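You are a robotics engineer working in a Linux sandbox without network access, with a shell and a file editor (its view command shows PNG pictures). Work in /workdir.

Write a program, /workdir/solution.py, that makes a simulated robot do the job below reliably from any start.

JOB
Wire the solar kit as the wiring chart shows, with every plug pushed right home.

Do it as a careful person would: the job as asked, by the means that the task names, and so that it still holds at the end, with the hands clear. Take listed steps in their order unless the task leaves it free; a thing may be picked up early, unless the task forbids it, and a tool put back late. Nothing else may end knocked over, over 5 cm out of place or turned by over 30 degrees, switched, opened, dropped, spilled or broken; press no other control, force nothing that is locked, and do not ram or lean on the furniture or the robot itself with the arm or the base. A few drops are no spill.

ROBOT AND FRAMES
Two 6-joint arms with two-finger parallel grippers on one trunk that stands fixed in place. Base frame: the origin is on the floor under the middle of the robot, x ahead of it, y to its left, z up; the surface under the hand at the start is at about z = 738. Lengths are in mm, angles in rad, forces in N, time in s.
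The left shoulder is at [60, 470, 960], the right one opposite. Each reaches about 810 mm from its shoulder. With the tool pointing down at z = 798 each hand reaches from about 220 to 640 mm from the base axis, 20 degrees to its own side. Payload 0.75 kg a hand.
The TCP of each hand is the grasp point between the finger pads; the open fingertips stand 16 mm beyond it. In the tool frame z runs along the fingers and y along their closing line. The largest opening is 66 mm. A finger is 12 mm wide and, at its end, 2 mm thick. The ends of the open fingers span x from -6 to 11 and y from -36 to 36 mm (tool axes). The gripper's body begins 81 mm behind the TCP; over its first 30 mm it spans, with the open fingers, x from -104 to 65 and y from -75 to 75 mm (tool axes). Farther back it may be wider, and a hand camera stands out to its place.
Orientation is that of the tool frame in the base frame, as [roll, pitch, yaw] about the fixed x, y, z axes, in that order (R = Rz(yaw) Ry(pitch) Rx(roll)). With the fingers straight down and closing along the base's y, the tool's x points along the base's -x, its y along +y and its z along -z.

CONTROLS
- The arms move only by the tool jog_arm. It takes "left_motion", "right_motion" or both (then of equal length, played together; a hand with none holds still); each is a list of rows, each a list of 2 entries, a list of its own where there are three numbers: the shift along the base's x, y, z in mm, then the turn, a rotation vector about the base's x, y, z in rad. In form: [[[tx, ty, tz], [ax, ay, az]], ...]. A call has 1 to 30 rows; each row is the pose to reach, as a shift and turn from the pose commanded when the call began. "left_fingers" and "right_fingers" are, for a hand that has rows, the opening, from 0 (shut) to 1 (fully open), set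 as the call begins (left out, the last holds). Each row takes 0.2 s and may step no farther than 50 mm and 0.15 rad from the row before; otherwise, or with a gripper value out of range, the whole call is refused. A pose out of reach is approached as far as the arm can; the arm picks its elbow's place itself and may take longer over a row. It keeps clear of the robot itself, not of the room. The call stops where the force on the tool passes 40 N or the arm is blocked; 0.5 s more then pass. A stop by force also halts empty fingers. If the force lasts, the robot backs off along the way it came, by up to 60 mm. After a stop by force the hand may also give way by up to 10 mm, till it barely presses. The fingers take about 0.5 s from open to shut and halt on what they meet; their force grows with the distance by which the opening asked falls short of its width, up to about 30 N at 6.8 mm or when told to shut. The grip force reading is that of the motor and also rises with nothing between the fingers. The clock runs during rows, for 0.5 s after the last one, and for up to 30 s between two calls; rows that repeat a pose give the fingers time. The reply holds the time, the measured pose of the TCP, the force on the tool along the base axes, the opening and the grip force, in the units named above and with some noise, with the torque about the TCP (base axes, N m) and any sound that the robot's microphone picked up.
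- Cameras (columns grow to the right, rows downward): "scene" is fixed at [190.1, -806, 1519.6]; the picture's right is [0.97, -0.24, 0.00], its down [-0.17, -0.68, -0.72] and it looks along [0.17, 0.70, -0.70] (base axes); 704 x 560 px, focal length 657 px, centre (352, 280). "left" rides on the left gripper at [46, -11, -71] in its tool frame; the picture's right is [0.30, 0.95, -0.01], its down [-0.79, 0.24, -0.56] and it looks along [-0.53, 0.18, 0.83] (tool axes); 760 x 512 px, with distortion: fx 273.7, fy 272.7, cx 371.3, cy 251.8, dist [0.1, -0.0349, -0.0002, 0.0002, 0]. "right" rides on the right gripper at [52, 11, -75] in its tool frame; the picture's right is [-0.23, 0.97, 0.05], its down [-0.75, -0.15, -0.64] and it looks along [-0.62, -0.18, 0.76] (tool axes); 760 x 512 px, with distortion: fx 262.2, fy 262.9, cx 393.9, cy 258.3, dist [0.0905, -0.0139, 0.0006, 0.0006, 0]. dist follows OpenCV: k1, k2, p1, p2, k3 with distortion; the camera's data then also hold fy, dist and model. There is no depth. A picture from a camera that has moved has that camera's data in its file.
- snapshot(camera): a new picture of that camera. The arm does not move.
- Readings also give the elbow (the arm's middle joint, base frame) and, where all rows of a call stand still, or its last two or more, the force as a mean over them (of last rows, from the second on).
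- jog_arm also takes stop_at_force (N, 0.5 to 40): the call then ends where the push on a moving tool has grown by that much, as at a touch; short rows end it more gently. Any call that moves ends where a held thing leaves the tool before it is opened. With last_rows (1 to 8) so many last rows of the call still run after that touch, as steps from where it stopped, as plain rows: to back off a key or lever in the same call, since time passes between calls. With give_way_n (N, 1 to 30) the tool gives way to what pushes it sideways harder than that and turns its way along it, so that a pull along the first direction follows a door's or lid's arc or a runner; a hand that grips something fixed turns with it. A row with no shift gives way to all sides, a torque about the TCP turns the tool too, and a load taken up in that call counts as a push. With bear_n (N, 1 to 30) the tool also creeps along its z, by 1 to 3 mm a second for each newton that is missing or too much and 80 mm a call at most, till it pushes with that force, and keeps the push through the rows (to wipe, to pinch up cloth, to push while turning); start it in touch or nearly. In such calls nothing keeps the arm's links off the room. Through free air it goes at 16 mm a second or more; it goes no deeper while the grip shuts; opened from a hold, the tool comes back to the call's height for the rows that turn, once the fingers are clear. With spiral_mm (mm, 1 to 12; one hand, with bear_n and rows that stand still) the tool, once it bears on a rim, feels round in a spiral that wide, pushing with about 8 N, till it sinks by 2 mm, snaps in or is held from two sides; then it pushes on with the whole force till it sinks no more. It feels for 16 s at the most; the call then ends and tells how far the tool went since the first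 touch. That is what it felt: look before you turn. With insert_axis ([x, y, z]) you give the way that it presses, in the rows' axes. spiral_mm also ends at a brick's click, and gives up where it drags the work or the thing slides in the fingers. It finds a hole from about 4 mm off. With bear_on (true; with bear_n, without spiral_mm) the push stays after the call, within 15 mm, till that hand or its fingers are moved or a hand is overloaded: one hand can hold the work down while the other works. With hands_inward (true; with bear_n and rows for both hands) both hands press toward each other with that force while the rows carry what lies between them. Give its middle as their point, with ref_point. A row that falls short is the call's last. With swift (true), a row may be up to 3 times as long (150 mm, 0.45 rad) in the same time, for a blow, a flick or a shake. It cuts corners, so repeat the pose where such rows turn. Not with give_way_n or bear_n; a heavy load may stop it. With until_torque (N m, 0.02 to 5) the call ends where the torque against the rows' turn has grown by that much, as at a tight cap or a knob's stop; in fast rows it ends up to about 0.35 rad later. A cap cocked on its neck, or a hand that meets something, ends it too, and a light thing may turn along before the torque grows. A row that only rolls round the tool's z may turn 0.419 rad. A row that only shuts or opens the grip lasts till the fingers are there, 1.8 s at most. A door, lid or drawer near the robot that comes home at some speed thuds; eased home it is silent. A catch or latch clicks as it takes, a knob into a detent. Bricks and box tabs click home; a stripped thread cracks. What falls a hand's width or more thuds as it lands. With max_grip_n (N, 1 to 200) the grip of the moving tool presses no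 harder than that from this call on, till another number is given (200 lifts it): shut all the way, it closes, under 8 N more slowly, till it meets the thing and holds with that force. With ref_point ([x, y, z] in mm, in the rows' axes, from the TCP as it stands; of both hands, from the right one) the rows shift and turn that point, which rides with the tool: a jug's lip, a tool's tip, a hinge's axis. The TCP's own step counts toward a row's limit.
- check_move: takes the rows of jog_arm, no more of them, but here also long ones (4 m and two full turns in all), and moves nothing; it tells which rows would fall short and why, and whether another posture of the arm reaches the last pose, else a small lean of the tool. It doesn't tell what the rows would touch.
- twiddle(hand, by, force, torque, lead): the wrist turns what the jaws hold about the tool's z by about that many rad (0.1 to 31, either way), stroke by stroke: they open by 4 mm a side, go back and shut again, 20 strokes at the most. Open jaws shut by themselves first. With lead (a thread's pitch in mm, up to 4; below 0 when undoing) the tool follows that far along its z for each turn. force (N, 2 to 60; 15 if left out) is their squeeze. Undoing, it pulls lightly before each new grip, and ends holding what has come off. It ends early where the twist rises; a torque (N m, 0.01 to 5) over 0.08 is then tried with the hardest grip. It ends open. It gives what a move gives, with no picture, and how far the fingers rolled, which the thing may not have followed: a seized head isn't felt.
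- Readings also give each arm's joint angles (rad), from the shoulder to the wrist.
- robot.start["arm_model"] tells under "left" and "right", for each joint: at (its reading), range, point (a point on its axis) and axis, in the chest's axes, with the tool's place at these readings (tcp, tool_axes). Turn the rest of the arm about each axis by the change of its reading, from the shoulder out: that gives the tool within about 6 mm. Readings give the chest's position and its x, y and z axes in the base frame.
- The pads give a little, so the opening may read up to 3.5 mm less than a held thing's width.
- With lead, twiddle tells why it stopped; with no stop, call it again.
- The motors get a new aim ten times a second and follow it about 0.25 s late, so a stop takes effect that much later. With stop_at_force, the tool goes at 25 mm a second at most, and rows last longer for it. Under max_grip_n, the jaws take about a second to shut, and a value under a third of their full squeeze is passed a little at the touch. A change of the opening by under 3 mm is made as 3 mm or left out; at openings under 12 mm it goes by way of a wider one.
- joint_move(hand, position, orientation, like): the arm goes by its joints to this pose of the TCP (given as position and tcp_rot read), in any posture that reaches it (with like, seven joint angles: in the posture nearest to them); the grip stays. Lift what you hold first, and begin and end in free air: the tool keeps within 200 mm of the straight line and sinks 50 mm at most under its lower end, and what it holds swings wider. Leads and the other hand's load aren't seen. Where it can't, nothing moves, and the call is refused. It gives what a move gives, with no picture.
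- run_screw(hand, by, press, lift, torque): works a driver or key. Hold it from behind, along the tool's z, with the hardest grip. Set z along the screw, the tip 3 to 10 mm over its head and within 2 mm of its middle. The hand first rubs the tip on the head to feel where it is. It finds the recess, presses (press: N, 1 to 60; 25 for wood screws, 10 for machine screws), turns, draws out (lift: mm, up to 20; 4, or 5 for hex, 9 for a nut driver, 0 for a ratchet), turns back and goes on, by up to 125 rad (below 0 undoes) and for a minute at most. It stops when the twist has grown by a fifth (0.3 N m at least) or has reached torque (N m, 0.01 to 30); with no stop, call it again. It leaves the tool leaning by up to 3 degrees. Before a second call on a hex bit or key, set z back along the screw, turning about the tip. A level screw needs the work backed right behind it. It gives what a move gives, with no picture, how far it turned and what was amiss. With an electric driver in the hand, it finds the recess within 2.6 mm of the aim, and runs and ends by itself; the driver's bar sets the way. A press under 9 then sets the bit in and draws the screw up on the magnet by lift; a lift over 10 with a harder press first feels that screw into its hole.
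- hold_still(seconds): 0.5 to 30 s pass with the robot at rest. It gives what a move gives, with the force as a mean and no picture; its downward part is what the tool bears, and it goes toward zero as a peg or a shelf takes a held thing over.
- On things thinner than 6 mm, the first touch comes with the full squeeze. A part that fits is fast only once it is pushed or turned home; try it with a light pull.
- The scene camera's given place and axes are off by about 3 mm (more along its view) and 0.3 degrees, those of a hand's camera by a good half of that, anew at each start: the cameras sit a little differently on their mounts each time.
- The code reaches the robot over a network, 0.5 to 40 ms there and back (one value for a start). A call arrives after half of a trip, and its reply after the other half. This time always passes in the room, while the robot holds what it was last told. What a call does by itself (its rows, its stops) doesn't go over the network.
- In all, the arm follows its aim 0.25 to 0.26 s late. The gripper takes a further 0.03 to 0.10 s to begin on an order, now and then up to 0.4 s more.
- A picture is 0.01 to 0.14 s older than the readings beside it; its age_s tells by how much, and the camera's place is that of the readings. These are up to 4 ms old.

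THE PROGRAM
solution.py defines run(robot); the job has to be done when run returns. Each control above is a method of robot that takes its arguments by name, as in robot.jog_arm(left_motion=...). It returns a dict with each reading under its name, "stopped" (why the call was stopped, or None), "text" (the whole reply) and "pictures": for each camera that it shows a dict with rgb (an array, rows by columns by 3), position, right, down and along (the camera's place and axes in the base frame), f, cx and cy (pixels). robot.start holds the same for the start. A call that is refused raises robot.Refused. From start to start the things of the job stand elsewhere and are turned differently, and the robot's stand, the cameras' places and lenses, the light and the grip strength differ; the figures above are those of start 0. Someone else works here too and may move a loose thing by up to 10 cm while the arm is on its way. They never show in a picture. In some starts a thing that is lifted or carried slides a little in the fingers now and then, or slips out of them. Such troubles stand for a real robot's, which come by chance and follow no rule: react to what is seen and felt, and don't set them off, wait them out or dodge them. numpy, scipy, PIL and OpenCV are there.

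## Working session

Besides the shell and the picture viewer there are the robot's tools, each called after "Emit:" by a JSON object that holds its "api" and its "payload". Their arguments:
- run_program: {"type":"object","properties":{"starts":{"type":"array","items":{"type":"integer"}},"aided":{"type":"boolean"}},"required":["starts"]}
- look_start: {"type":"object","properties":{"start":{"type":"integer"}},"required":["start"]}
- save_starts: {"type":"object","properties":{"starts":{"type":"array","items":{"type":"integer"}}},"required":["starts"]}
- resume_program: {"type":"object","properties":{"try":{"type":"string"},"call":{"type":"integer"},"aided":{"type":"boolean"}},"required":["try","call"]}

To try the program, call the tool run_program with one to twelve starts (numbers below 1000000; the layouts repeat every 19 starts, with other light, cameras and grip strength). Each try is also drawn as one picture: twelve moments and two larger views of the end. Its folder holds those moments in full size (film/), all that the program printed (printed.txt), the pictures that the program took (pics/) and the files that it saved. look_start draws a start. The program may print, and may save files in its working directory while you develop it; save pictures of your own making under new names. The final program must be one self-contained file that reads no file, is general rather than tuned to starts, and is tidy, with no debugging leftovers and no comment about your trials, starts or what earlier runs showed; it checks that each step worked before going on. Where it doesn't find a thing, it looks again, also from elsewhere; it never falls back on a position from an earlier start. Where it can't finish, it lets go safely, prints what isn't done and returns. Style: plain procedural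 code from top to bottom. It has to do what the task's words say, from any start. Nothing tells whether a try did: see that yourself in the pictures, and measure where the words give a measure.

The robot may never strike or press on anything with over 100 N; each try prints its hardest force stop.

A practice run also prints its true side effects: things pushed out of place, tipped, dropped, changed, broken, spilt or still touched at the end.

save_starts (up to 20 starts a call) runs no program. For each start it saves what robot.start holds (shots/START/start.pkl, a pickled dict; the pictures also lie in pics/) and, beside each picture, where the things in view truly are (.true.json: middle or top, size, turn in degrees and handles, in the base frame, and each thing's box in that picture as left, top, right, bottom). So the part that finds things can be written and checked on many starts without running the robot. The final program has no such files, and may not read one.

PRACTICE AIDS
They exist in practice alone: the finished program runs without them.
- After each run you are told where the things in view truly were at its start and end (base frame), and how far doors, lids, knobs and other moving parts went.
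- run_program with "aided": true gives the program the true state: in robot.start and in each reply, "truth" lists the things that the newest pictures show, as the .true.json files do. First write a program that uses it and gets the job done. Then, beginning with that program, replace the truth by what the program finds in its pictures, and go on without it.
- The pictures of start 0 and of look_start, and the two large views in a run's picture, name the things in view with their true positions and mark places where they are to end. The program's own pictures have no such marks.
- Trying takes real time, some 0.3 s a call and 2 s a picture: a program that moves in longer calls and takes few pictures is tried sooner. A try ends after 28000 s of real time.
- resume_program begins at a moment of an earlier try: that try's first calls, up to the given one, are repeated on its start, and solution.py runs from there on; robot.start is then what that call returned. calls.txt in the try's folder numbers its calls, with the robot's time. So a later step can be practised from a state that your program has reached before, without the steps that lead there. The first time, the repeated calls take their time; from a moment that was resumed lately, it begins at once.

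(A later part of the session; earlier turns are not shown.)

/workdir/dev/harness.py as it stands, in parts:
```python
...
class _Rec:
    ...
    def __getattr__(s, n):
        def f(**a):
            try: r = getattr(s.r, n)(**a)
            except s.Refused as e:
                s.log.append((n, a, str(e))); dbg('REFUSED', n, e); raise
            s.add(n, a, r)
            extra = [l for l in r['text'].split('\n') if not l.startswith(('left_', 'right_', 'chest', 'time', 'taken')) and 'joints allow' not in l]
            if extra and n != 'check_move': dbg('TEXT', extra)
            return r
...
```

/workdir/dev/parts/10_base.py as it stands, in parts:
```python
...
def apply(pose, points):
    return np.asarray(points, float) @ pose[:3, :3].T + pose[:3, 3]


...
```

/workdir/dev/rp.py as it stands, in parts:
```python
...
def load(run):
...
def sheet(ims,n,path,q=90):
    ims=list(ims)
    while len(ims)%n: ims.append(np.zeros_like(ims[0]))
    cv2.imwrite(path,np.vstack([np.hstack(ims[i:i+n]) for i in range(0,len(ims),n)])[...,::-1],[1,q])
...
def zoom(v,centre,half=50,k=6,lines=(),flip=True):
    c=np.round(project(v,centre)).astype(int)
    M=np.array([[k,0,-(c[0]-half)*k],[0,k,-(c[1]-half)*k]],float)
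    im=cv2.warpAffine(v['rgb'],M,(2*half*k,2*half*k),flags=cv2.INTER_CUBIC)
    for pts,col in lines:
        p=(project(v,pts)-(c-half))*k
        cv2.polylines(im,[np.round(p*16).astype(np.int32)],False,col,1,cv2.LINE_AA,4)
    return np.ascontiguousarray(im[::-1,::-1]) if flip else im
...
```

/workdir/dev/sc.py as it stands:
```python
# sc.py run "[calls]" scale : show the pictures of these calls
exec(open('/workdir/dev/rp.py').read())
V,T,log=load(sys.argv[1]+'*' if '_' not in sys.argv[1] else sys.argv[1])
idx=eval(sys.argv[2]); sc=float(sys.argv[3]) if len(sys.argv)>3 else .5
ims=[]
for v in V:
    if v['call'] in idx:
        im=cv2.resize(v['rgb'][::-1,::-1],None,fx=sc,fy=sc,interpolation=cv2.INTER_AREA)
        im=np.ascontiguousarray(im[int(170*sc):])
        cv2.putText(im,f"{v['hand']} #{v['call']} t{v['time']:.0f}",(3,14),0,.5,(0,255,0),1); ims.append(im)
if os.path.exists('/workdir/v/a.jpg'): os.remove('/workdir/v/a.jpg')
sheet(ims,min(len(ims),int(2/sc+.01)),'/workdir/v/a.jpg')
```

Emit:
{"api": "run_program", "payload": {"starts": [0,1]}}

```text
start 0: the program ran to its end; ended at 471 s after 358 calls; force stops 0; side effects: none; picture: runs/019_start0/film.png
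truly, at the start (base frame, mm): yellow lead middle [305.0, -41.0, 740.0]; yellow plug middle [366.0, 77.0, 744.0], turned -40.0 degrees; yellow plug middle [409.0, 4.0, 744.0], turned -39.0 degrees; white lead middle [351.0, -279.0, 741.0]; white plug middle [476.0, -261.0, 744.0], turned -105.0 degrees; white plug middle [451.0, -357.0, 744.0], turned -105.0 degrees; blue lead middle [276.0, 271.0, 740.0]; blue plug middle [394.0, 278.0, 744.0], turned -96.0 degrees; blue plug middle [385.0, 234.0, 744.0], turned -87.0 degrees; red lead middle [297.0, -223.0, 742.0]; red plug middle [391.0, -168.0, 744.0], turned -73.0 degrees; red plug middle [414.0, -198.0, 744.0], turned -61.0 degrees
truly, at the end (base frame, mm): yellow lead middle [312.0, -21.0, 747.0]; yellow plug middle [365.0, 77.0, 744.0], turned -52.0 degrees; yellow plug middle [466.0, -14.0, 778.0], turned -84.0 degrees; white lead middle [419.0, -177.0, 752.0]; white plug middle [507.0, -281.0, 744.0], turned -136.0 degrees; white plug middle [470.0, -63.0, 778.0], turned -85.0 degrees; blue lead middle [414.0, -191.0, 764.0]; blue plug middle [495.0, -337.0, 778.0], turned -85.0 degrees; blue plug middle [475.0, -113.0, 777.0], turned -85.0 degrees; red lead middle [411.0, -317.0, 755.0]; red plug middle [479.0, -163.0, 778.0], turned -84.0 degrees; red plug middle [508.0, -495.0, 778.0], turned -88.0 degrees
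Trying again with the yellow lead: the plug is not there
Not done: no plug is home in panel, lamp

start 1: the program ran to its end; ended at 610 s after 465 calls; force stops 0; side effects: none; picture: runs/019_start1/film.png
truly, at the start (base frame, mm): yellow lead middle [270.0, 100.0, 744.0]; yellow plug middle [392.0, 124.0, 748.0], turned -111.0 degrees; yellow plug middle [370.0, 14.0, 748.0], turned -93.0 degrees; white lead middle [417.0, -269.0, 744.0]; white plug middle [537.0, -279.0, 748.0], turned -118.0 degrees; white plug middle [502.0, -384.0, 748.0], turned -103.0 degrees; blue lead middle [254.0, 414.0, 744.0]; blue plug middle [373.0, 411.0, 748.0], turned -130.0 degrees; blue plug middle [351.0, 331.0, 748.0], turned -119.0 degrees; red lead middle [287.0, -162.0, 744.0]; red plug middle [359.0, -73.0, 748.0], turned -33.0 degrees; red plug middle [405.0, -158.0, 748.0], turned -70.0 degrees
truly, at the end (base frame, mm): yellow lead middle [362.0, 267.0, 748.0]; yellow plug middle [488.0, 436.0, 748.0], turned -44.0 degrees; yellow plug middle [393.0, 90.0, 748.0], turned -133.0 degrees; white lead middle [414.0, 185.0, 763.0]; white plug middle [516.0, 268.0, 784.0], turned -87.0 degrees; white plug middle [529.0, 44.0, 782.0], turned 89.0 degrees; blue lead middle [483.0, 164.0, 751.0]; blue plug middle [534.0, -7.0, 782.0], turned -87.0 degrees; blue plug middle [354.0, 295.0, 748.0], turned 59.0 degrees; red lead middle [420.0, -168.0, 752.0]; red plug middle [535.0, -57.0, 781.0], turned -86.0 degrees; red plug middle [504.0, -195.0, 753.0], turned -34.0 degrees
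Trying again with the white lead: stopped in row 2 (left hand): the arm was blocked; the commanded pose is now the measured one
Trying again with the white lead: stopped in row 5 (left hand): the held thing left the tool; the commanded pose is now the measured one
Trying again with the white lead: the plug is not there
Trying again with the white lead: the plug is not there
Trying again with the red lead: row 1 steps farther than a row can; nothing moved
Trying again with the red lead: the plug is not there
Trying again with the red lead: the plug is not there
Trying again with the yellow lead: row 1 steps farther than a row can; nothing moved
Trying again with the white lead: the plug is not there
Trying again with the white lead: the plug is not there
Trying again with the white lead: the plug is not there
Not done: no plug is home in panel, lamp, SOLAR, LIGHT, fan, radio
```

```bash
cd /workdir; ls runs | tail -2; d=$(ls -d runs/* | tail -2 | head -1); grep -v "guess\|checkpoint" $d/dbg.txt | cut -c1-300 | head -150
```

```text
019_start0
019_start1
#53 t59 TEXT [right hand out of reach, approached as far as the arm can: row 10 (row 10: the arm can't take that pose from this posture; short by 13.0 mm and 0.07 rad)]
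#60 t69 row [0.1 0.2 -0.0 -0.1 -0.2 -0.3 -0.1 0.3] [-160.1 -174.9 -50.0 -50.0 -49.9 -175.0 -160.4] [40.2 39.8 39.8 39.9 39.8 39.7 39.6 39.2]
#65 t84 STEP {blue:[(-74 329 -2°) (-61 372 -10°)] white:[(-62 -267 -20°) (-29 -172 -17°)] red:[(-84 -103 22°) (-105 -73 11°)] yellow:[(-71 97 45°)]} {colour:blue plug:(-74 329 -2°) hand:left tilt:20 spot:(-180 20 0°)}
#67 t90 pick (-73 329 -2°) 1 7 7
#69 t94 down [0.1 -0.4 1.9]
#71 t96 lifted 11.90 [1.0 1.3 2.0]
#81 t109 STEP {blue:[(-69 328 67°) (-178 19 -27°)] white:[(-61 -267 -20°) (-105 174 46°)] red:[(-84 -104 23°) (-104 -73 12°)] yellow:[(-71 97 46°)]} {colour:blue plug:(-178 19 -27°) socket:4 hand:right tilt:20}
#83 t115 pick (-179 20 -28°) -3 7 7
#85 t118 down [1.0 0.6 1.7]
#87 t121 lifted 11.90 [0.5 0.6 1.4]
#89 t123 in hand 0.85 [0.7 6.8 -0.0 -2.9 0.7 2.8] 11.90 {yellow:0.00 white:0.25 blue:0.73 red:0.00 glare:0.05}
#92 t127 poke [0.0 8.0] [-1.7 0.6 7.9] [-1.0 0.8 7.5]
#95 t130 poke [0.0 0.0] [-2.8 1.4 0.8] [0.9 0.8 -0.1]
#96 t132 push 9 [2.9 1.1 0.0] [-9.2 -1.4 -0.1]
#97 t133 push 14 [4.5 1.3 -0.3] [-13.3 0.9 -1.0]
#98 t133 TEXT [heard: snap]
#98 t134 push 19 [8.6 1.2 -0.0] [-12.9 1.9 -4.5]
#107 t142 STEP {blue:[(-73 318 74°)] white:[(-62 -267 -20°) (-31 -172 -17°)] red:[(-84 -104 23°) (-103 -73 10°)] yellow:[(-72 97 45°)]} {colour:blue plug:(-73 318 74°) hand:left tilt:45 spot:(-80 40 0°)}
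#109 t150 pick (-73 320 75°) 1 2 2
#111 t153 down [0.7 -1.2 2.4]
#113 t156 lifted 11.90 [-0.9 -1.4 2.4]
#123 t169 STEP {blue:[(-82 42 -7°)] white:[(-62 -267 -22°) (-31 -172 -19°)] red:[(-84 -104 24°) (-103 -73 13°)] yellow:[(-71 97 45°)]} {colour:red plug:(-84 -104 24°) socket:7 hand:right tilt:45}
#125 t176 pick (-82 -103 24°) 1 7 7
#127 t179 down [-0.0 -0.1 1.9]
#129 t181 lifted 16.80 [1.0 0.2 1.8]
#131 t185 in hand 0.74 [0.8 0.5 -2.3 -2.8 0.3 0.7] 16.80 {yellow:0.00 white:0.04 blue:0.00 red:0.45 glare:0.10}
#134 t188 poke [0.0 8.0] [-1.4 0.2 8.2] [-1.0 -0.6 4.1]
#137 t192 poke [0.0 0.0] [-3.5 -0.0 -0.2] [1.4 -0.1 0.5]
#138 t193 push 9 [3.7 -0.2 0.7] [-9.9 -0.5 0.3]
#139 t194 push 14 [4.7 -0.0 0.3] [-14.3 0.2 -0.7]
#140 t194 TEXT [heard: snap]
#140 t195 push 19 [7.5 -0.2 0.6] [-15.0 -0.8 -4.3]
#149 t206 STEP {blue:[(-82 41 -7°)] white:[(-62 -267 -19°) (-27 -173 -16°)] red:[(-113 -73 44°)] yellow:[(-71 97 46°)]} {colour:red plug:(-113 -73 44°) socket:5 hand:right tilt:45}
#151 t212 pick (-113 -72 45°) -8 7 2
#153 t215 down [0.5 -0.1 2.5]
#155 t218 lifted 16.80 [1.1 2.3 2.0]
#157 t221 in hand 0.79 [-0.3 -0.5 -0.3 2.5 -0.1 -0.7] 16.80 {yellow:0.00 white:0.05 blue:0.00 red:0.64 glare:0.15}
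#160 t225 poke [0.0 8.0] [-1.3 0.7 8.6] [4.0 0.4 8.8]
#163 t228 poke [0.0 0.0] [2.1 -0.2 0.5] [6.4 0.0 0.7]
#164 t229 push 9 [4.0 0.4 0.7] [-11.0 -2.2 2.1]
#165 t230 push 14 [5.6 0.7 0.9] [-13.9 -1.5 -0.1]
#166 t230 TEXT [heard: snap]
#166 t231 push 19 [8.1 1.0 0.7] [-15.8 -1.7 -1.3]
#175 t240 STEP {blue:[(-83 42 -7°)] white:[(1 -196 -49°) (-62 -267 -17°)] red:[] yellow:[(-71 98 46°)]} {colour:blue plug:(-83 42 -7°) socket:6 hand:right tilt:45}
#177 t246 pick (-82 42 -8°) -3 7 7
#179 t248 down [0.7 -0.3 2.0]
#181 t251 lifted 11.90 [0.9 1.2 2.2]
#183 t255 in hand 0.57 [-0.4 1.3 -0.5 2.7 0.0 0.1] 11.90 {yellow:0.00 white:0.00 blue:0.73 red:0.00 glare:0.00}
#186 t259 poke [0.0 8.0] [0.4 0.7 9.3] [4.8 0.8 9.6]
#189 t262 poke [0.0 0.0] [2.3 0.9 1.0] [7.4 0.6 0.3]
#190 t263 push 9 [3.6 0.5 0.1] [-12.4 -0.7 3.7]
#191 t264 push 14 [4.5 0.5 0.2] [-16.6 -0.7 4.1]
#192 t266 push 19 [5.3 0.8 0.1] [-20.9 -2.8 1.1]
#193 t267 push 24 [7.7 0.7 0.4] [-23.1 -1.1 -1.9]
#194 t267 TEXT [heard: snap]
#194 t268 push 28 [9.7 0.8 0.0] [-32.1 -2.3 3.5]
#203 t278 STEP {blue:[] white:[(2 -196 -48°) (-62 -267 -20°)] red:[] yellow:[(-72 97 47°)]} {colour:white plug:(-62 -267 -20°) socket:3 hand:right tilt:45}
#205 t283 pick (-61 -266 -18°) -3 7 3
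#207 t286 down [-0.2 -1.9 1.4]
#209 t289 lifted 11.90 [1.2 0.7 1.3]
#211 t293 in hand 0.72 [0.2 -0.1 0.5 -0.9 0.9 0.4] 11.90 {yellow:0.00 white:0.70 blue:0.00 red:0.00 glare:0.23}
#214 t297 poke [0.0 8.0] [-1.7 0.1 7.6] [-1.4 2.4 6.0]
#217 t300 poke [0.0 0.0] [-3.2 0.2 -0.4] [0.5 0.9 0.9]
#218 t301 push 9 [2.8 1.1 0.8] [-9.9 -1.6 0.0]
#219 t302 push 14 [4.2 1.5 0.9] [-13.2 -2.7 0.7]
#220 t304 push 19 [4.5 1.5 0.9] [-18.8 -3.2 0.8]
#221 t304 TEXT [heard: snap]
#221 t305 push 24 [8.1 1.5 1.1] [-19.4 -1.1 -2.3]
#230 t314 STEP {blue:[] white:[(1 -196 -48°)] red:[] yellow:[(-71 98 46°)]} {colour:yellow plug:(-71 98 46°) socket:2 hand:right tilt:50}
#232 t319 pick (-71 99 44°) -3 7 7
#234 t322 down [0.4 0.6 2.2]
#236 t324 lifted 11.90 [0.8 3.3 2.5]
#238 t327 in hand 0.81 [-1.9 0.0 -0.7 -3.0 0.5 0.6] 11.90 {yellow:0.67 white:0.02 blue:0.00 red:0.07 glare:0.10}
#241 t331 poke [0.0 8.0] [-1.5 0.3 7.4] [-1.3 3.1 6.2]
#244 t335 poke [0.0 0.0] [-3.9 0.0 0.3] [0.5 -0.0 0.2]
#247 t338 poke [0.0 -1.5] [-3.8 0.6 -0.8] [1.2 -0.2 0.0]
#248 t339 push 9 [3.6 0.1 0.3] [-11.7 -3.8 2.1]
#249 t340 push 14 [4.4 0.5 0.1] [-16.7 -6.8 3.5]
#250 t341 push 19 [5.2 0.8 0.3] [-18.7 -1.8 1.9]
#251 t341 TEXT [heard: snap]
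#251 t343 push 24 [7.8 0.7 0.8] [-17.6 2.5 -2.0]
#260 t352 STEP {blue:[] white:[(2 -196 -48°)] red:[] yellow:[(-14 77 -1°)]} {}
#271 t364 STEP {blue:[] white:[(1 -194 -50°)] red:[] yellow:[(-14 77 170°)]} {}
#289 t386 STEP {blue:[] white:[(1 -195 -48°)] red:[] yellow:[(-13 78 -4°)]} {}
#313 t415 STEP {blue:[] white:[(1 -195 -49°)] red:[] yellow:[(-223 55 -39°)]} {colour:yellow plug:(-223 55 -39°) hand:left tilt:0 spot:(-140 280 0°)}
#315 t420 PRINT Trying again with the yellow lead: the plug is not there
#344 t453 STEP {blue:[] white:[(1 -194 -48°)] red:[] yellow:[]} {}
#358 t470 check 4 0.80 [-1.6 0.2 0.0]
#358 t470 check 6 0.61 [-0.5 0.0 0.0]
#358 t470 check 1 0.30 [3.9 0.3 0.0]
#358 t470 check 3 0.85 [-0.6 0.0 0.0]
#358 t470 check 5 0.83 [0.4 -0.5 0.0]
#358 t470 check 7 0.80 [-0.9 1.8 0.0]
#358 t470 check 0 0.25 [3.9 -0.2 0.0]
#358 t470 check 2 0.88 [-0.9 -0.4 0.0]
#358 t470 PRINT Not done: no plug is home in panel, lamp
```

```bash
cd /workdir && grep -v "guess\|checkpoint\| push\| down\|snap" runs/019_start1/dbg.txt | sed 's/{yellow:0.*//' | cut -c1-280 | head -100
```

```text
#53 t57 TEXT [right hand out of reach, approached as far as the arm can: row 10 (row 10: the arm can't take that pose from this posture; short by 14.0 mm and 0.07 rad)]
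#60 t67 row [0.2 0.1 -0.1 -0.2 -0.2 -0.3 0.2 0.2] [-159.9 -174.9 -50.0 -50.0 -49.9 -175.3 -160.0] [39.9 39.8 40.1 40.1 40.1 40.0 40.0 39.8]
#65 t81 STEP {blue:[(-181 320 -31°) (-156 400 -41°)] white:[(-63 -401 -16°) (-24 -299 -29°)] red:[(-149 -169 18°)] yellow:[(-178 3 -6°) (-150 113 -24°)]} {colour:blue plug:(-156 400 -41°) socket:4 hand:left tilt:45}
#67 t88 pick (-157 399 -42°) -3 7 7
#71 t93 lifted 11.90 [0.8 3.3 1.3]
#73 t98 in hand 0.77 [-1.0 -10.3 -0.8 0.2 -0.7 -0.4] 11.90 
#76 t103 poke [0.0 8.0] [-3.1 -0.2 6.7] [1.6 -0.3 6.5]
#79 t106 poke [0.0 0.0] [-2.1 -0.9 -1.7] [1.8 0.7 -1.6]
#82 t109 poke [0.0 1.0] [-1.3 0.5 -0.0] [3.5 0.4 0.9]
#94 t121 STEP {blue:[(-178 285 143°)] white:[(-63 -401 -17°) (-22 -300 -31°)] red:[(-149 -169 19°)] yellow:[(-151 113 -24°) (-178 3 -6°)]} {colour:white plug:(-63 -401 -17°) hand:right tilt:45 spot:(-140 60 0°)}
#96 t128 pick (-62 -400 -16°) -3 7 7
#100 t133 lifted 11.90 [0.6 -1.0 1.0]
#110 t146 STEP {blue:[(-178 285 144°)] white:[(-142 80 66°)] red:[(-193 -83 55°) (-150 -170 18°)] yellow:[(-149 114 -24°) (-178 3 -5°)]} {colour:white plug:(-142 80 66°) socket:3 hand:left tilt:35}
#112 t152 pick (-142 81 64°) -3 7 7
#116 t158 lifted 11.90 [-1.5 -0.1 1.5]
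#118 t160 in hand 0.71 [-1.0 0.2 0.7 -1.9 -0.6 1.2] 11.90 
#121 t165 poke [0.0 8.0] [-2.1 0.4 6.4] [0.4 0.8 5.9]
#124 t168 poke [0.0 0.0] [-2.3 0.1 -0.7] [2.8 0.2 0.2]
#129 t174 PRINT Trying again with the white lead: stopped in row 2 (left hand): the arm was blocked; the commanded pose is now the measured one
#130 t174 TEXT [stops so far: 1]
#131 t174 TEXT [stops so far: 1]
#132 t176 TEXT [stops so far: 1]
#133 t177 TEXT [stops so far: 1]
#134 t178 TEXT [stops so far: 1]
#135 t179 TEXT [stops so far: 1]
#136 t181 TEXT [stops so far: 1]
#137 t182 TEXT [stops so far: 1]
#139 t183 TEXT [stops so far: 1]
#141 t185 STEP {blue:[(-178 285 143°)] white:[(-20 -273 -44°)] red:[(-152 -170 17°)] yellow:[(-178 3 -6°) (-151 113 -24°)]} {colour:white plug:(-20 -273 -44°) hand:right tilt:45 spot:(-140 60 0°)}
#142 t185 TEXT [stops so far: 1]
#143 t191 pick (-20 -270 -41°) -3 7 7
#144 t191 TEXT [stops so far: 1]
#145 t193 TEXT [stops so far: 1]
#146 t194 TEXT [stops so far: 1]
#147 t195 TEXT [stops so far: 1]
#147 t197 lifted 11.90 [1.0 0.5 1.0]
#148 t197 TEXT [stops so far: 1]
#149 t200 TEXT [stops so far: 1]
#150 t202 TEXT [stops so far: 1]
#151 t203 TEXT [stops so far: 1]
#152 t204 TEXT [stops so far: 1]
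#153 t205 TEXT [stops so far: 1]
#155 t207 TEXT [stops so far: 1]
#157 t209 STEP {blue:[(-178 285 143°)] white:[(-146 63 4°)] red:[(-192 -84 55°) (-149 -170 19°)] yellow:[(-178 4 -6°) (-149 114 -24°)]} {colour:white plug:(-146 63 4°) socket:1 hand:left tilt:45}
#158 t209 TEXT [stops so far: 1]
#159 t214 pick (-143 63 2°) -3 7 7
#160 t214 TEXT [stops so far: 1]
#161 t216 TEXT [stops so far: 1]
#162 t217 TEXT [stops so far: 1]
#163 t218 TEXT [stops so far: 1]
#163 t220 lifted 11.90 [1.2 -0.7 1.6]
#164 t220 TEXT [stops so far: 1]
#165 t224 in hand 0.66 [-0.5 -3.8 1.8 -2.2 -0.9 -0.1] 11.90 
#166 t224 TEXT [stops so far: 1]
#167 t226 TEXT [stops so far: 1]
#168 t227 TEXT [stops so far: 1]
#168 t228 poke [0.0 8.0] [-2.8 -0.5 8.8] [0.6 -1.2 7.3]
#169 t228 TEXT [stops so far: 1]
#170 t229 TEXT [stops so far: 1]
#171 t230 TEXT [stops so far: 1]
#171 t231 poke [0.0 0.0] [-2.5 0.2 0.3] [2.9 0.7 0.9]
#172 t231 TEXT [stops so far: 1]
#173 t232 TEXT [stops so far: 1]
#174 t234 TEXT [stops so far: 1]
#175 t235 TEXT [stops so far: 1]
#176 t236 TEXT [stops so far: 1]
#177 t237 TEXT [stops so far: 1]
#178 t238 TEXT [stops so far: 1]
#179 t239 TEXT [stops so far: 1]
#180 t241 TEXT [stops so far: 1]
#181 t243 TEXT [stops so far: 1 stopped in row 5 (left hand): the held thing left the tool; the commanded pose is now the measured one]
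#181 t244 PRINT Trying again with the white lead: stopped in row 5 (left hand): the held thing left the tool; the commanded pose is now the measured one
#182 t244 TEXT [stops so far: 1]
#183 t245 TEXT [stops so far: 1]
#184 t246 TEXT [stops so far: 1]
#185 t248 TEXT [stops so far: 1]
#186 t249 TEXT [stops so far: 1]
#187 t250 TEXT [stops so far: 1]
#189 t253 TEXT [stops so far: 1]
#191 t255 STEP {blue:[(-178 285 143°)] white:[(-182 144 -106°)] red:[(-150 -169 19°)] yellow:[(-150 113 -24°) (-165 72 15°)]} {colour:white plug:(-182 144 -106°) socket:1 hand:left tilt:45}
#192 t255 TEXT [stops so far: 1]
#193 t261 PRINT Trying again with the white lead: the plug is not there
#194 t261 TEXT [stops so far: 1]
#195 t262 TEXT [stops so far: 1]
#196 t263 TEXT [stops so far: 1]
#197 t264 TEXT [stops so far: 1]
#198 t265 TEXT [stops so far: 1]
#199 t266 TEXT [stops so far: 1]
#201 t269 TEXT [stops so far: 1]
#203 t271 STEP {blue:[(-178 285 143°)] white:[(-182 148 -108°)] red:[(-151 -169 19°)] yellow:[(-150 113 -24°) (-165 73 15°)]} {colour:white plug:(-182 148 -108°) socket:1 hand:left tilt:45}
#204 t271 TEXT [stops so far: 1]
#205 t277 PRINT Trying again with the white lead: the plug is not there
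#206 t277 TEXT [stops so far: 1]
#207 t279 TEXT [stops so far: 1]
#208 t280 TEXT [stops so far: 1]
#209 t281 TEXT [stops so far: 1]
#210 t282 TEXT [stops so far: 1]
#211 t283 TEXT [stops so far: 1]
#213 t286 TEXT [stops so far: 1]
#215 t288 STEP {blue:[(-178 285 143°)] white:[(-183 141 -107°)] red:[(-150 -169 20°)] yellow:[(-151 113 -23°) (-165 73 15°)]} {colour:red plug:(-150 -169 20°) socket:7 hand:right tilt:45}
```

View /workdir/runs/019_start1/film.png

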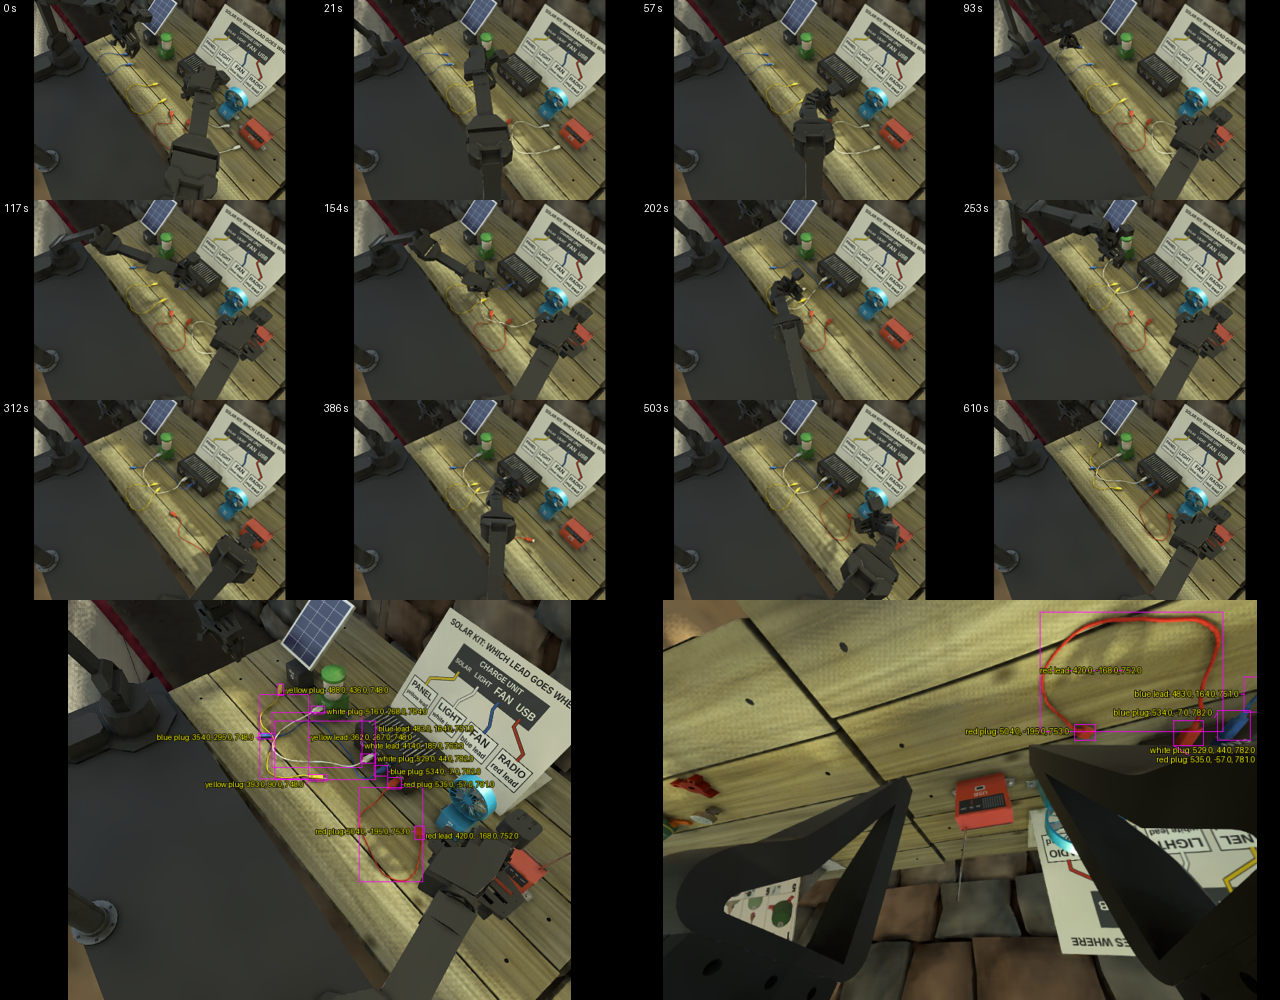

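```bash
cd /workdir && sed -i "s/'time', 'taken'))/'time', 'taken', 'stops so'))/" dev/harness.py; grep -v "guess\|checkpoint\|stops so far: 1]\|STEP" runs/019_start1/dbg.txt | sed 's/{yellow:0.*//' | cut -c1-200 | awk -F'[# ]' '($2>=83&&$2<=90)||($2>=124&&$2<=130)||($2>=171&&$2<=181)||($2>=215)' | head -130
```

```text
#83 t110 push 9 [3.7 0.4 0.8] [-9.7 1.5 -1.5]
#84 t112 push 14 [5.2 -0.1 0.7] [-12.0 1.5 -1.4]
#85 t112 TEXT [heard: snap]
#85 t113 push 19 [9.6 0.2 0.8] [-9.6 -5.5 -4.7]
#124 t168 poke [0.0 0.0] [-2.3 0.1 -0.7] [2.8 0.2 0.2]
#125 t169 push 9 [3.6 0.6 -0.0] [-8.6 1.0 1.0]
#126 t170 push 14 [4.2 0.2 0.1] [-14.5 4.5 -0.0]
#127 t171 push 19 [5.4 0.1 -0.1] [-21.2 4.5 1.1]
#128 t172 push 24 [5.9 0.0 -0.2] [-23.4 6.0 0.8]
#129 t172 TEXT [heard: snap stops so far: 1 stopped in row 2 (left hand): the arm was blocked; the commanded pose is now the measured one]
#129 t174 PRINT Trying again with the white lead: stopped in row 2 (left hand): the arm was blocked; the commanded pose is now the measured one
#171 t231 poke [0.0 0.0] [-2.5 0.2 0.3] [2.9 0.7 0.9]
#172 t232 push 9 [3.8 0.8 0.9] [-10.9 2.0 0.5]
#173 t234 push 14 [4.4 0.6 0.5] [-18.3 2.3 1.9]
#174 t235 push 19 [4.5 0.5 0.4] [-21.9 3.1 2.5]
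#175 t236 push 24 [5.3 0.4 0.4] [-25.8 3.2 -0.6]
#176 t237 push 28 [6.5 0.2 0.6] [-27.4 1.7 1.8]
#177 t238 push 31 [7.0 0.3 0.4] [-30.9 1.9 -0.1]
#178 t239 push 34 [7.7 0.2 0.6] [-32.3 5.0 -0.1]
#181 t243 TEXT [stops so far: 1 stopped in row 5 (left hand): the held thing left the tool; the commanded pose is now the measured one]
#181 t244 PRINT Trying again with the white lead: stopped in row 5 (left hand): the held thing left the tool; the commanded pose is now the measured one
#217 t294 pick (-149 -169 19°) -3 7 7
#219 t297 down [-0.2 -0.7 1.3]
#221 t300 lifted 16.90 [-0.1 -0.4 1.5]
#223 t303 in hand 0.69 [-0.6 15.6 -1.2 3.6 -0.2 5.1] 16.90 
#226 t307 poke [0.0 8.0] [-1.3 0.4 9.0] [4.8 -0.1 10.9]
#229 t310 poke [0.0 0.0] [2.9 0.5 1.5] [5.5 0.8 -0.6]
#232 t314 poke [-0.5 1.0] [2.2 -0.7 2.9] [6.5 -1.4 0.4]
#235 t317 poke [0.5 2.0] [1.8 1.0 2.7] [5.4 1.3 2.0]
#238 t320 poke [-0.5 -2.0] [2.2 0.2 -0.4] [7.1 -0.5 0.4]
#239 t321 push 9 [2.9 -0.6 -0.7] [-14.2 -0.5 4.1]
#240 t322 push 14 [3.0 -0.6 -0.8] [-18.7 0.7 2.0]
#241 t323 push 19 [3.2 -0.4 -1.0] [-24.1 -0.8 3.3]
#242 t325 push 24 [3.4 -0.4 -1.3] [-24.3 1.1 1.1]
#243 t326 push 28 [3.6 -0.2 -1.4] [-29.0 -0.6 0.5]
#244 t326 push 31 [4.2 -0.3 -1.5] [-30.3 -1.2 -1.8]
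#245 t327 push 34 [5.4 -0.4 -1.7] [-32.9 -1.0 -2.7]
#249 t333 in hand 0.60 [-1.0 -1.8 0.2 5.4 1.5 -2.4] 16.90 
#252 t337 poke [0.0 8.0] [-2.0 -0.7 9.0] [6.5 -1.3 12.5]
#255 t340 poke [0.0 0.0] [3.1 -0.8 0.6] [12.8 -2.3 3.8]
#256 t342 push 9 [6.3 -2.6 3.3] [-10.6 0.1 -1.0]
#257 t343 push 14 [6.4 -2.7 3.5] [-17.7 -0.2 2.0]
#258 t344 push 19 [6.6 -2.7 3.1] [-21.6 -0.5 0.0]
#259 t345 push 24 [6.8 -2.1 2.8] [-26.3 -1.8 0.3]
#260 t346 push 28 [7.1 -1.8 2.4] [-28.0 -0.5 0.1]
#261 t347 push 31 [7.6 -2.3 1.8] [-30.6 0.4 -2.7]
#262 t348 push 34 [8.0 -2.0 1.4] [-31.7 0.4 -3.3]
#277 t372 pick (-186 -91 84°) -3 7 7
#279 t375 down [-0.5 -0.1 1.5]
#281 t377 lifted 16.90 [-0.1 -0.3 1.8]
#283 t382 in hand 0.71 [0.2 0.4 0.1 -4.0 0.7 2.1] 16.90 
#286 t386 poke [0.0 8.0] [-0.9 -1.9 7.4] [-0.8 -0.1 6.8]
#289 t389 poke [0.0 0.0] [-3.0 -2.7 -1.0] [-0.7 -2.9 -1.6]
#292 t392 poke [0.0 0.0] [-3.4 -1.8 -0.6] [-0.7 -1.3 -1.7]
#295 t396 poke [0.5 0.5] [-4.1 -1.2 -0.9] [-0.6 -2.2 -1.6]
#298 t399 poke [0.5 0.5] [-4.0 -0.4 -1.6] [-0.6 -1.0 -3.1]
#301 t402 poke [0.5 0.5] [-3.7 -0.3 -0.8] [-0.5 -2.2 -1.2]
#304 t406 poke [0.5 0.5] [-4.1 -0.6 -0.1] [-0.3 -1.1 -1.7]
#307 t409 poke [0.5 1.0] [-3.3 0.7 0.0] [-0.6 -0.6 -0.9]
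#310 t412 poke [0.5 1.5] [-3.5 -0.3 -0.3] [-0.5 -0.8 -0.9]
#313 t416 poke [0.5 1.5] [-2.8 -0.9 0.5] [-0.2 -0.4 -0.1]
#316 t419 poke [0.5 2.0] [-3.4 -1.3 0.5] [-0.5 -0.7 0.2]
#319 t422 poke [1.0 2.0] [-2.7 1.3 1.2] [0.8 0.5 1.2]
#322 t425 poke [2.0 -1.0] [-3.3 1.4 -2.3] [-0.7 0.7 -2.8]
#325 t428 poke [-0.5 3.0] [-3.6 -1.8 2.7] [-0.3 -1.4 1.9]
#328 t432 poke [2.5 0.0] [-3.8 1.1 -1.2] [1.6 0.6 -0.6]
#329 t433 push 9 [3.7 0.8 -0.6] [-11.3 -2.8 0.9]
#330 t434 push 14 [4.7 1.1 -0.8] [-13.0 -1.1 0.0]
#331 t435 push 19 [5.5 1.3 -0.7] [-15.6 -0.4 -2.5]
#332 t436 push 24 [7.8 1.2 -0.4] [-17.3 1.1 -3.9]
#343 t451 pick (-138 -297 -55°) -3 7 7
#345 t454 down [0.1 -0.7 1.0]
#347 t456 lifted 16.90 [0.7 -0.5 0.9]
#349 t460 in hand 0.60 [0.5 -12.0 -1.1 3.8 -0.3 0.7] 16.90 
#352 t466 poke [0.0 8.0] [-9.2 0.8 16.9] [-1.0 -2.1 20.4]
#355 t471 poke [0.0 0.0] [3.0 -2.2 20.6] [5.5 -1.8 20.0]
#356 t472 push 9 [6.8 -1.8 24.8] [-12.8 2.5 3.0]
#357 t473 push 14 [7.1 -1.8 25.3] [-23.6 2.2 1.6]
#358 t474 push 19 [9.4 -1.9 27.6] [-16.9 1.3 3.2]
#359 t476 push 24 [11.3 -1.8 29.0] [-23.8 1.8 4.3]
#360 t476 push 28 [12.3 -2.1 30.1] [-25.7 2.1 4.9]
#361 t477 push 31 [18.4 -2.5 37.3] [-12.4 1.0 2.0]
#362 t478 push 34 [26.3 -3.4 46.1] [-18.0 1.6 7.4]
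#365 t482 REFUSED jog_arm row 1 steps farther than a row can; nothing moved
#365 t482 PRINT Trying again with the red lead: row 1 steps farther than a row can; nothing moved
#376 t498 PRINT Trying again with the red lead: the plug is not there
#388 t514 PRINT Trying again with the red lead: the plug is not there
#400 t530 pick (-149 111 -27°) -3 7 7
#402 t533 down [-0.9 -1.0 1.5]
#404 t536 lifted 11.90 [0.3 -0.5 1.5]
#406 t539 in hand 0.80 [1.3 -27.7 2.1 -5.1 -1.1 1.7] 11.90 
#408 t541 REFUSED jog_arm row 1 steps farther than a row can; nothing moved
#408 t541 PRINT Trying again with the yellow lead: row 1 steps farther than a row can; nothing moved
#422 t559 PRINT Trying again with the white lead: the plug is not there
#434 t574 PRINT Trying again with the white lead: the plug is not there
#446 t590 PRINT Trying again with the white lead: the plug is not there
#465 t610 check 4 0.86 [-0.4 0.2 0.0]
#465 t610 check 6 0.19 [-1.5 0.0 0.0]
#465 t610 check 1 0.59 [-4.6 -0.4 0.0]
#465 t610 check 3 0.80 [-1.5 2.1 0.0]
#465 t610 check 5 0.86 [-0.9 -0.0 0.0]
#465 t610 check 7 0.24 [-1.8 -0.3 0.0]
#465 t610 check 0 0.23 [4.1 -0.0 0.0]
#465 t610 check 2 0.26 [4.9 0.3 0.0]
#465 t610 PRINT Not done: no plug is home in panel, lamp, SOLAR, LIGHT, fan, radio
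```

```bash
cd /workdir && cat > dev/ih.py <<'E'
# ih.py run : crops of all in-hand pictures
exec(open('/workdir/dev/rp.py').read())
ims=[]
for run in sys.argv[1:]:
  V,T,log=load(run)
  for v in V:
    if v['width']<30:
        im=zoom(v,apply(v['tool'],[8,0,8]),75,2)
        cv2.putText(im,f"{run[9:]} {v['hand'][0]} #{v['call']} w{v['width']}",(3,14),0,.5,(0,255,0),1); ims.append(im)
if os.path.exists('/workdir/v/a.jpg'): os.remove('/workdir/v/a.jpg')
sheet(ims,6,'/workdir/v/a.jpg')
E
python3 dev/ih.py 019_start1 019_start0; cp v/a.jpg v/b.jpg; python3 dev/sc.py 019_start1 "[91,107,188,193,272,338,371,376]" 1; grep snapshot runs/019_start1/calls.txt | awk '$1>260 && $1<380 {printf $1" "}'
```

```text
272 274 275 277 283 338 340 341 343 349 370 372 373 375 
```

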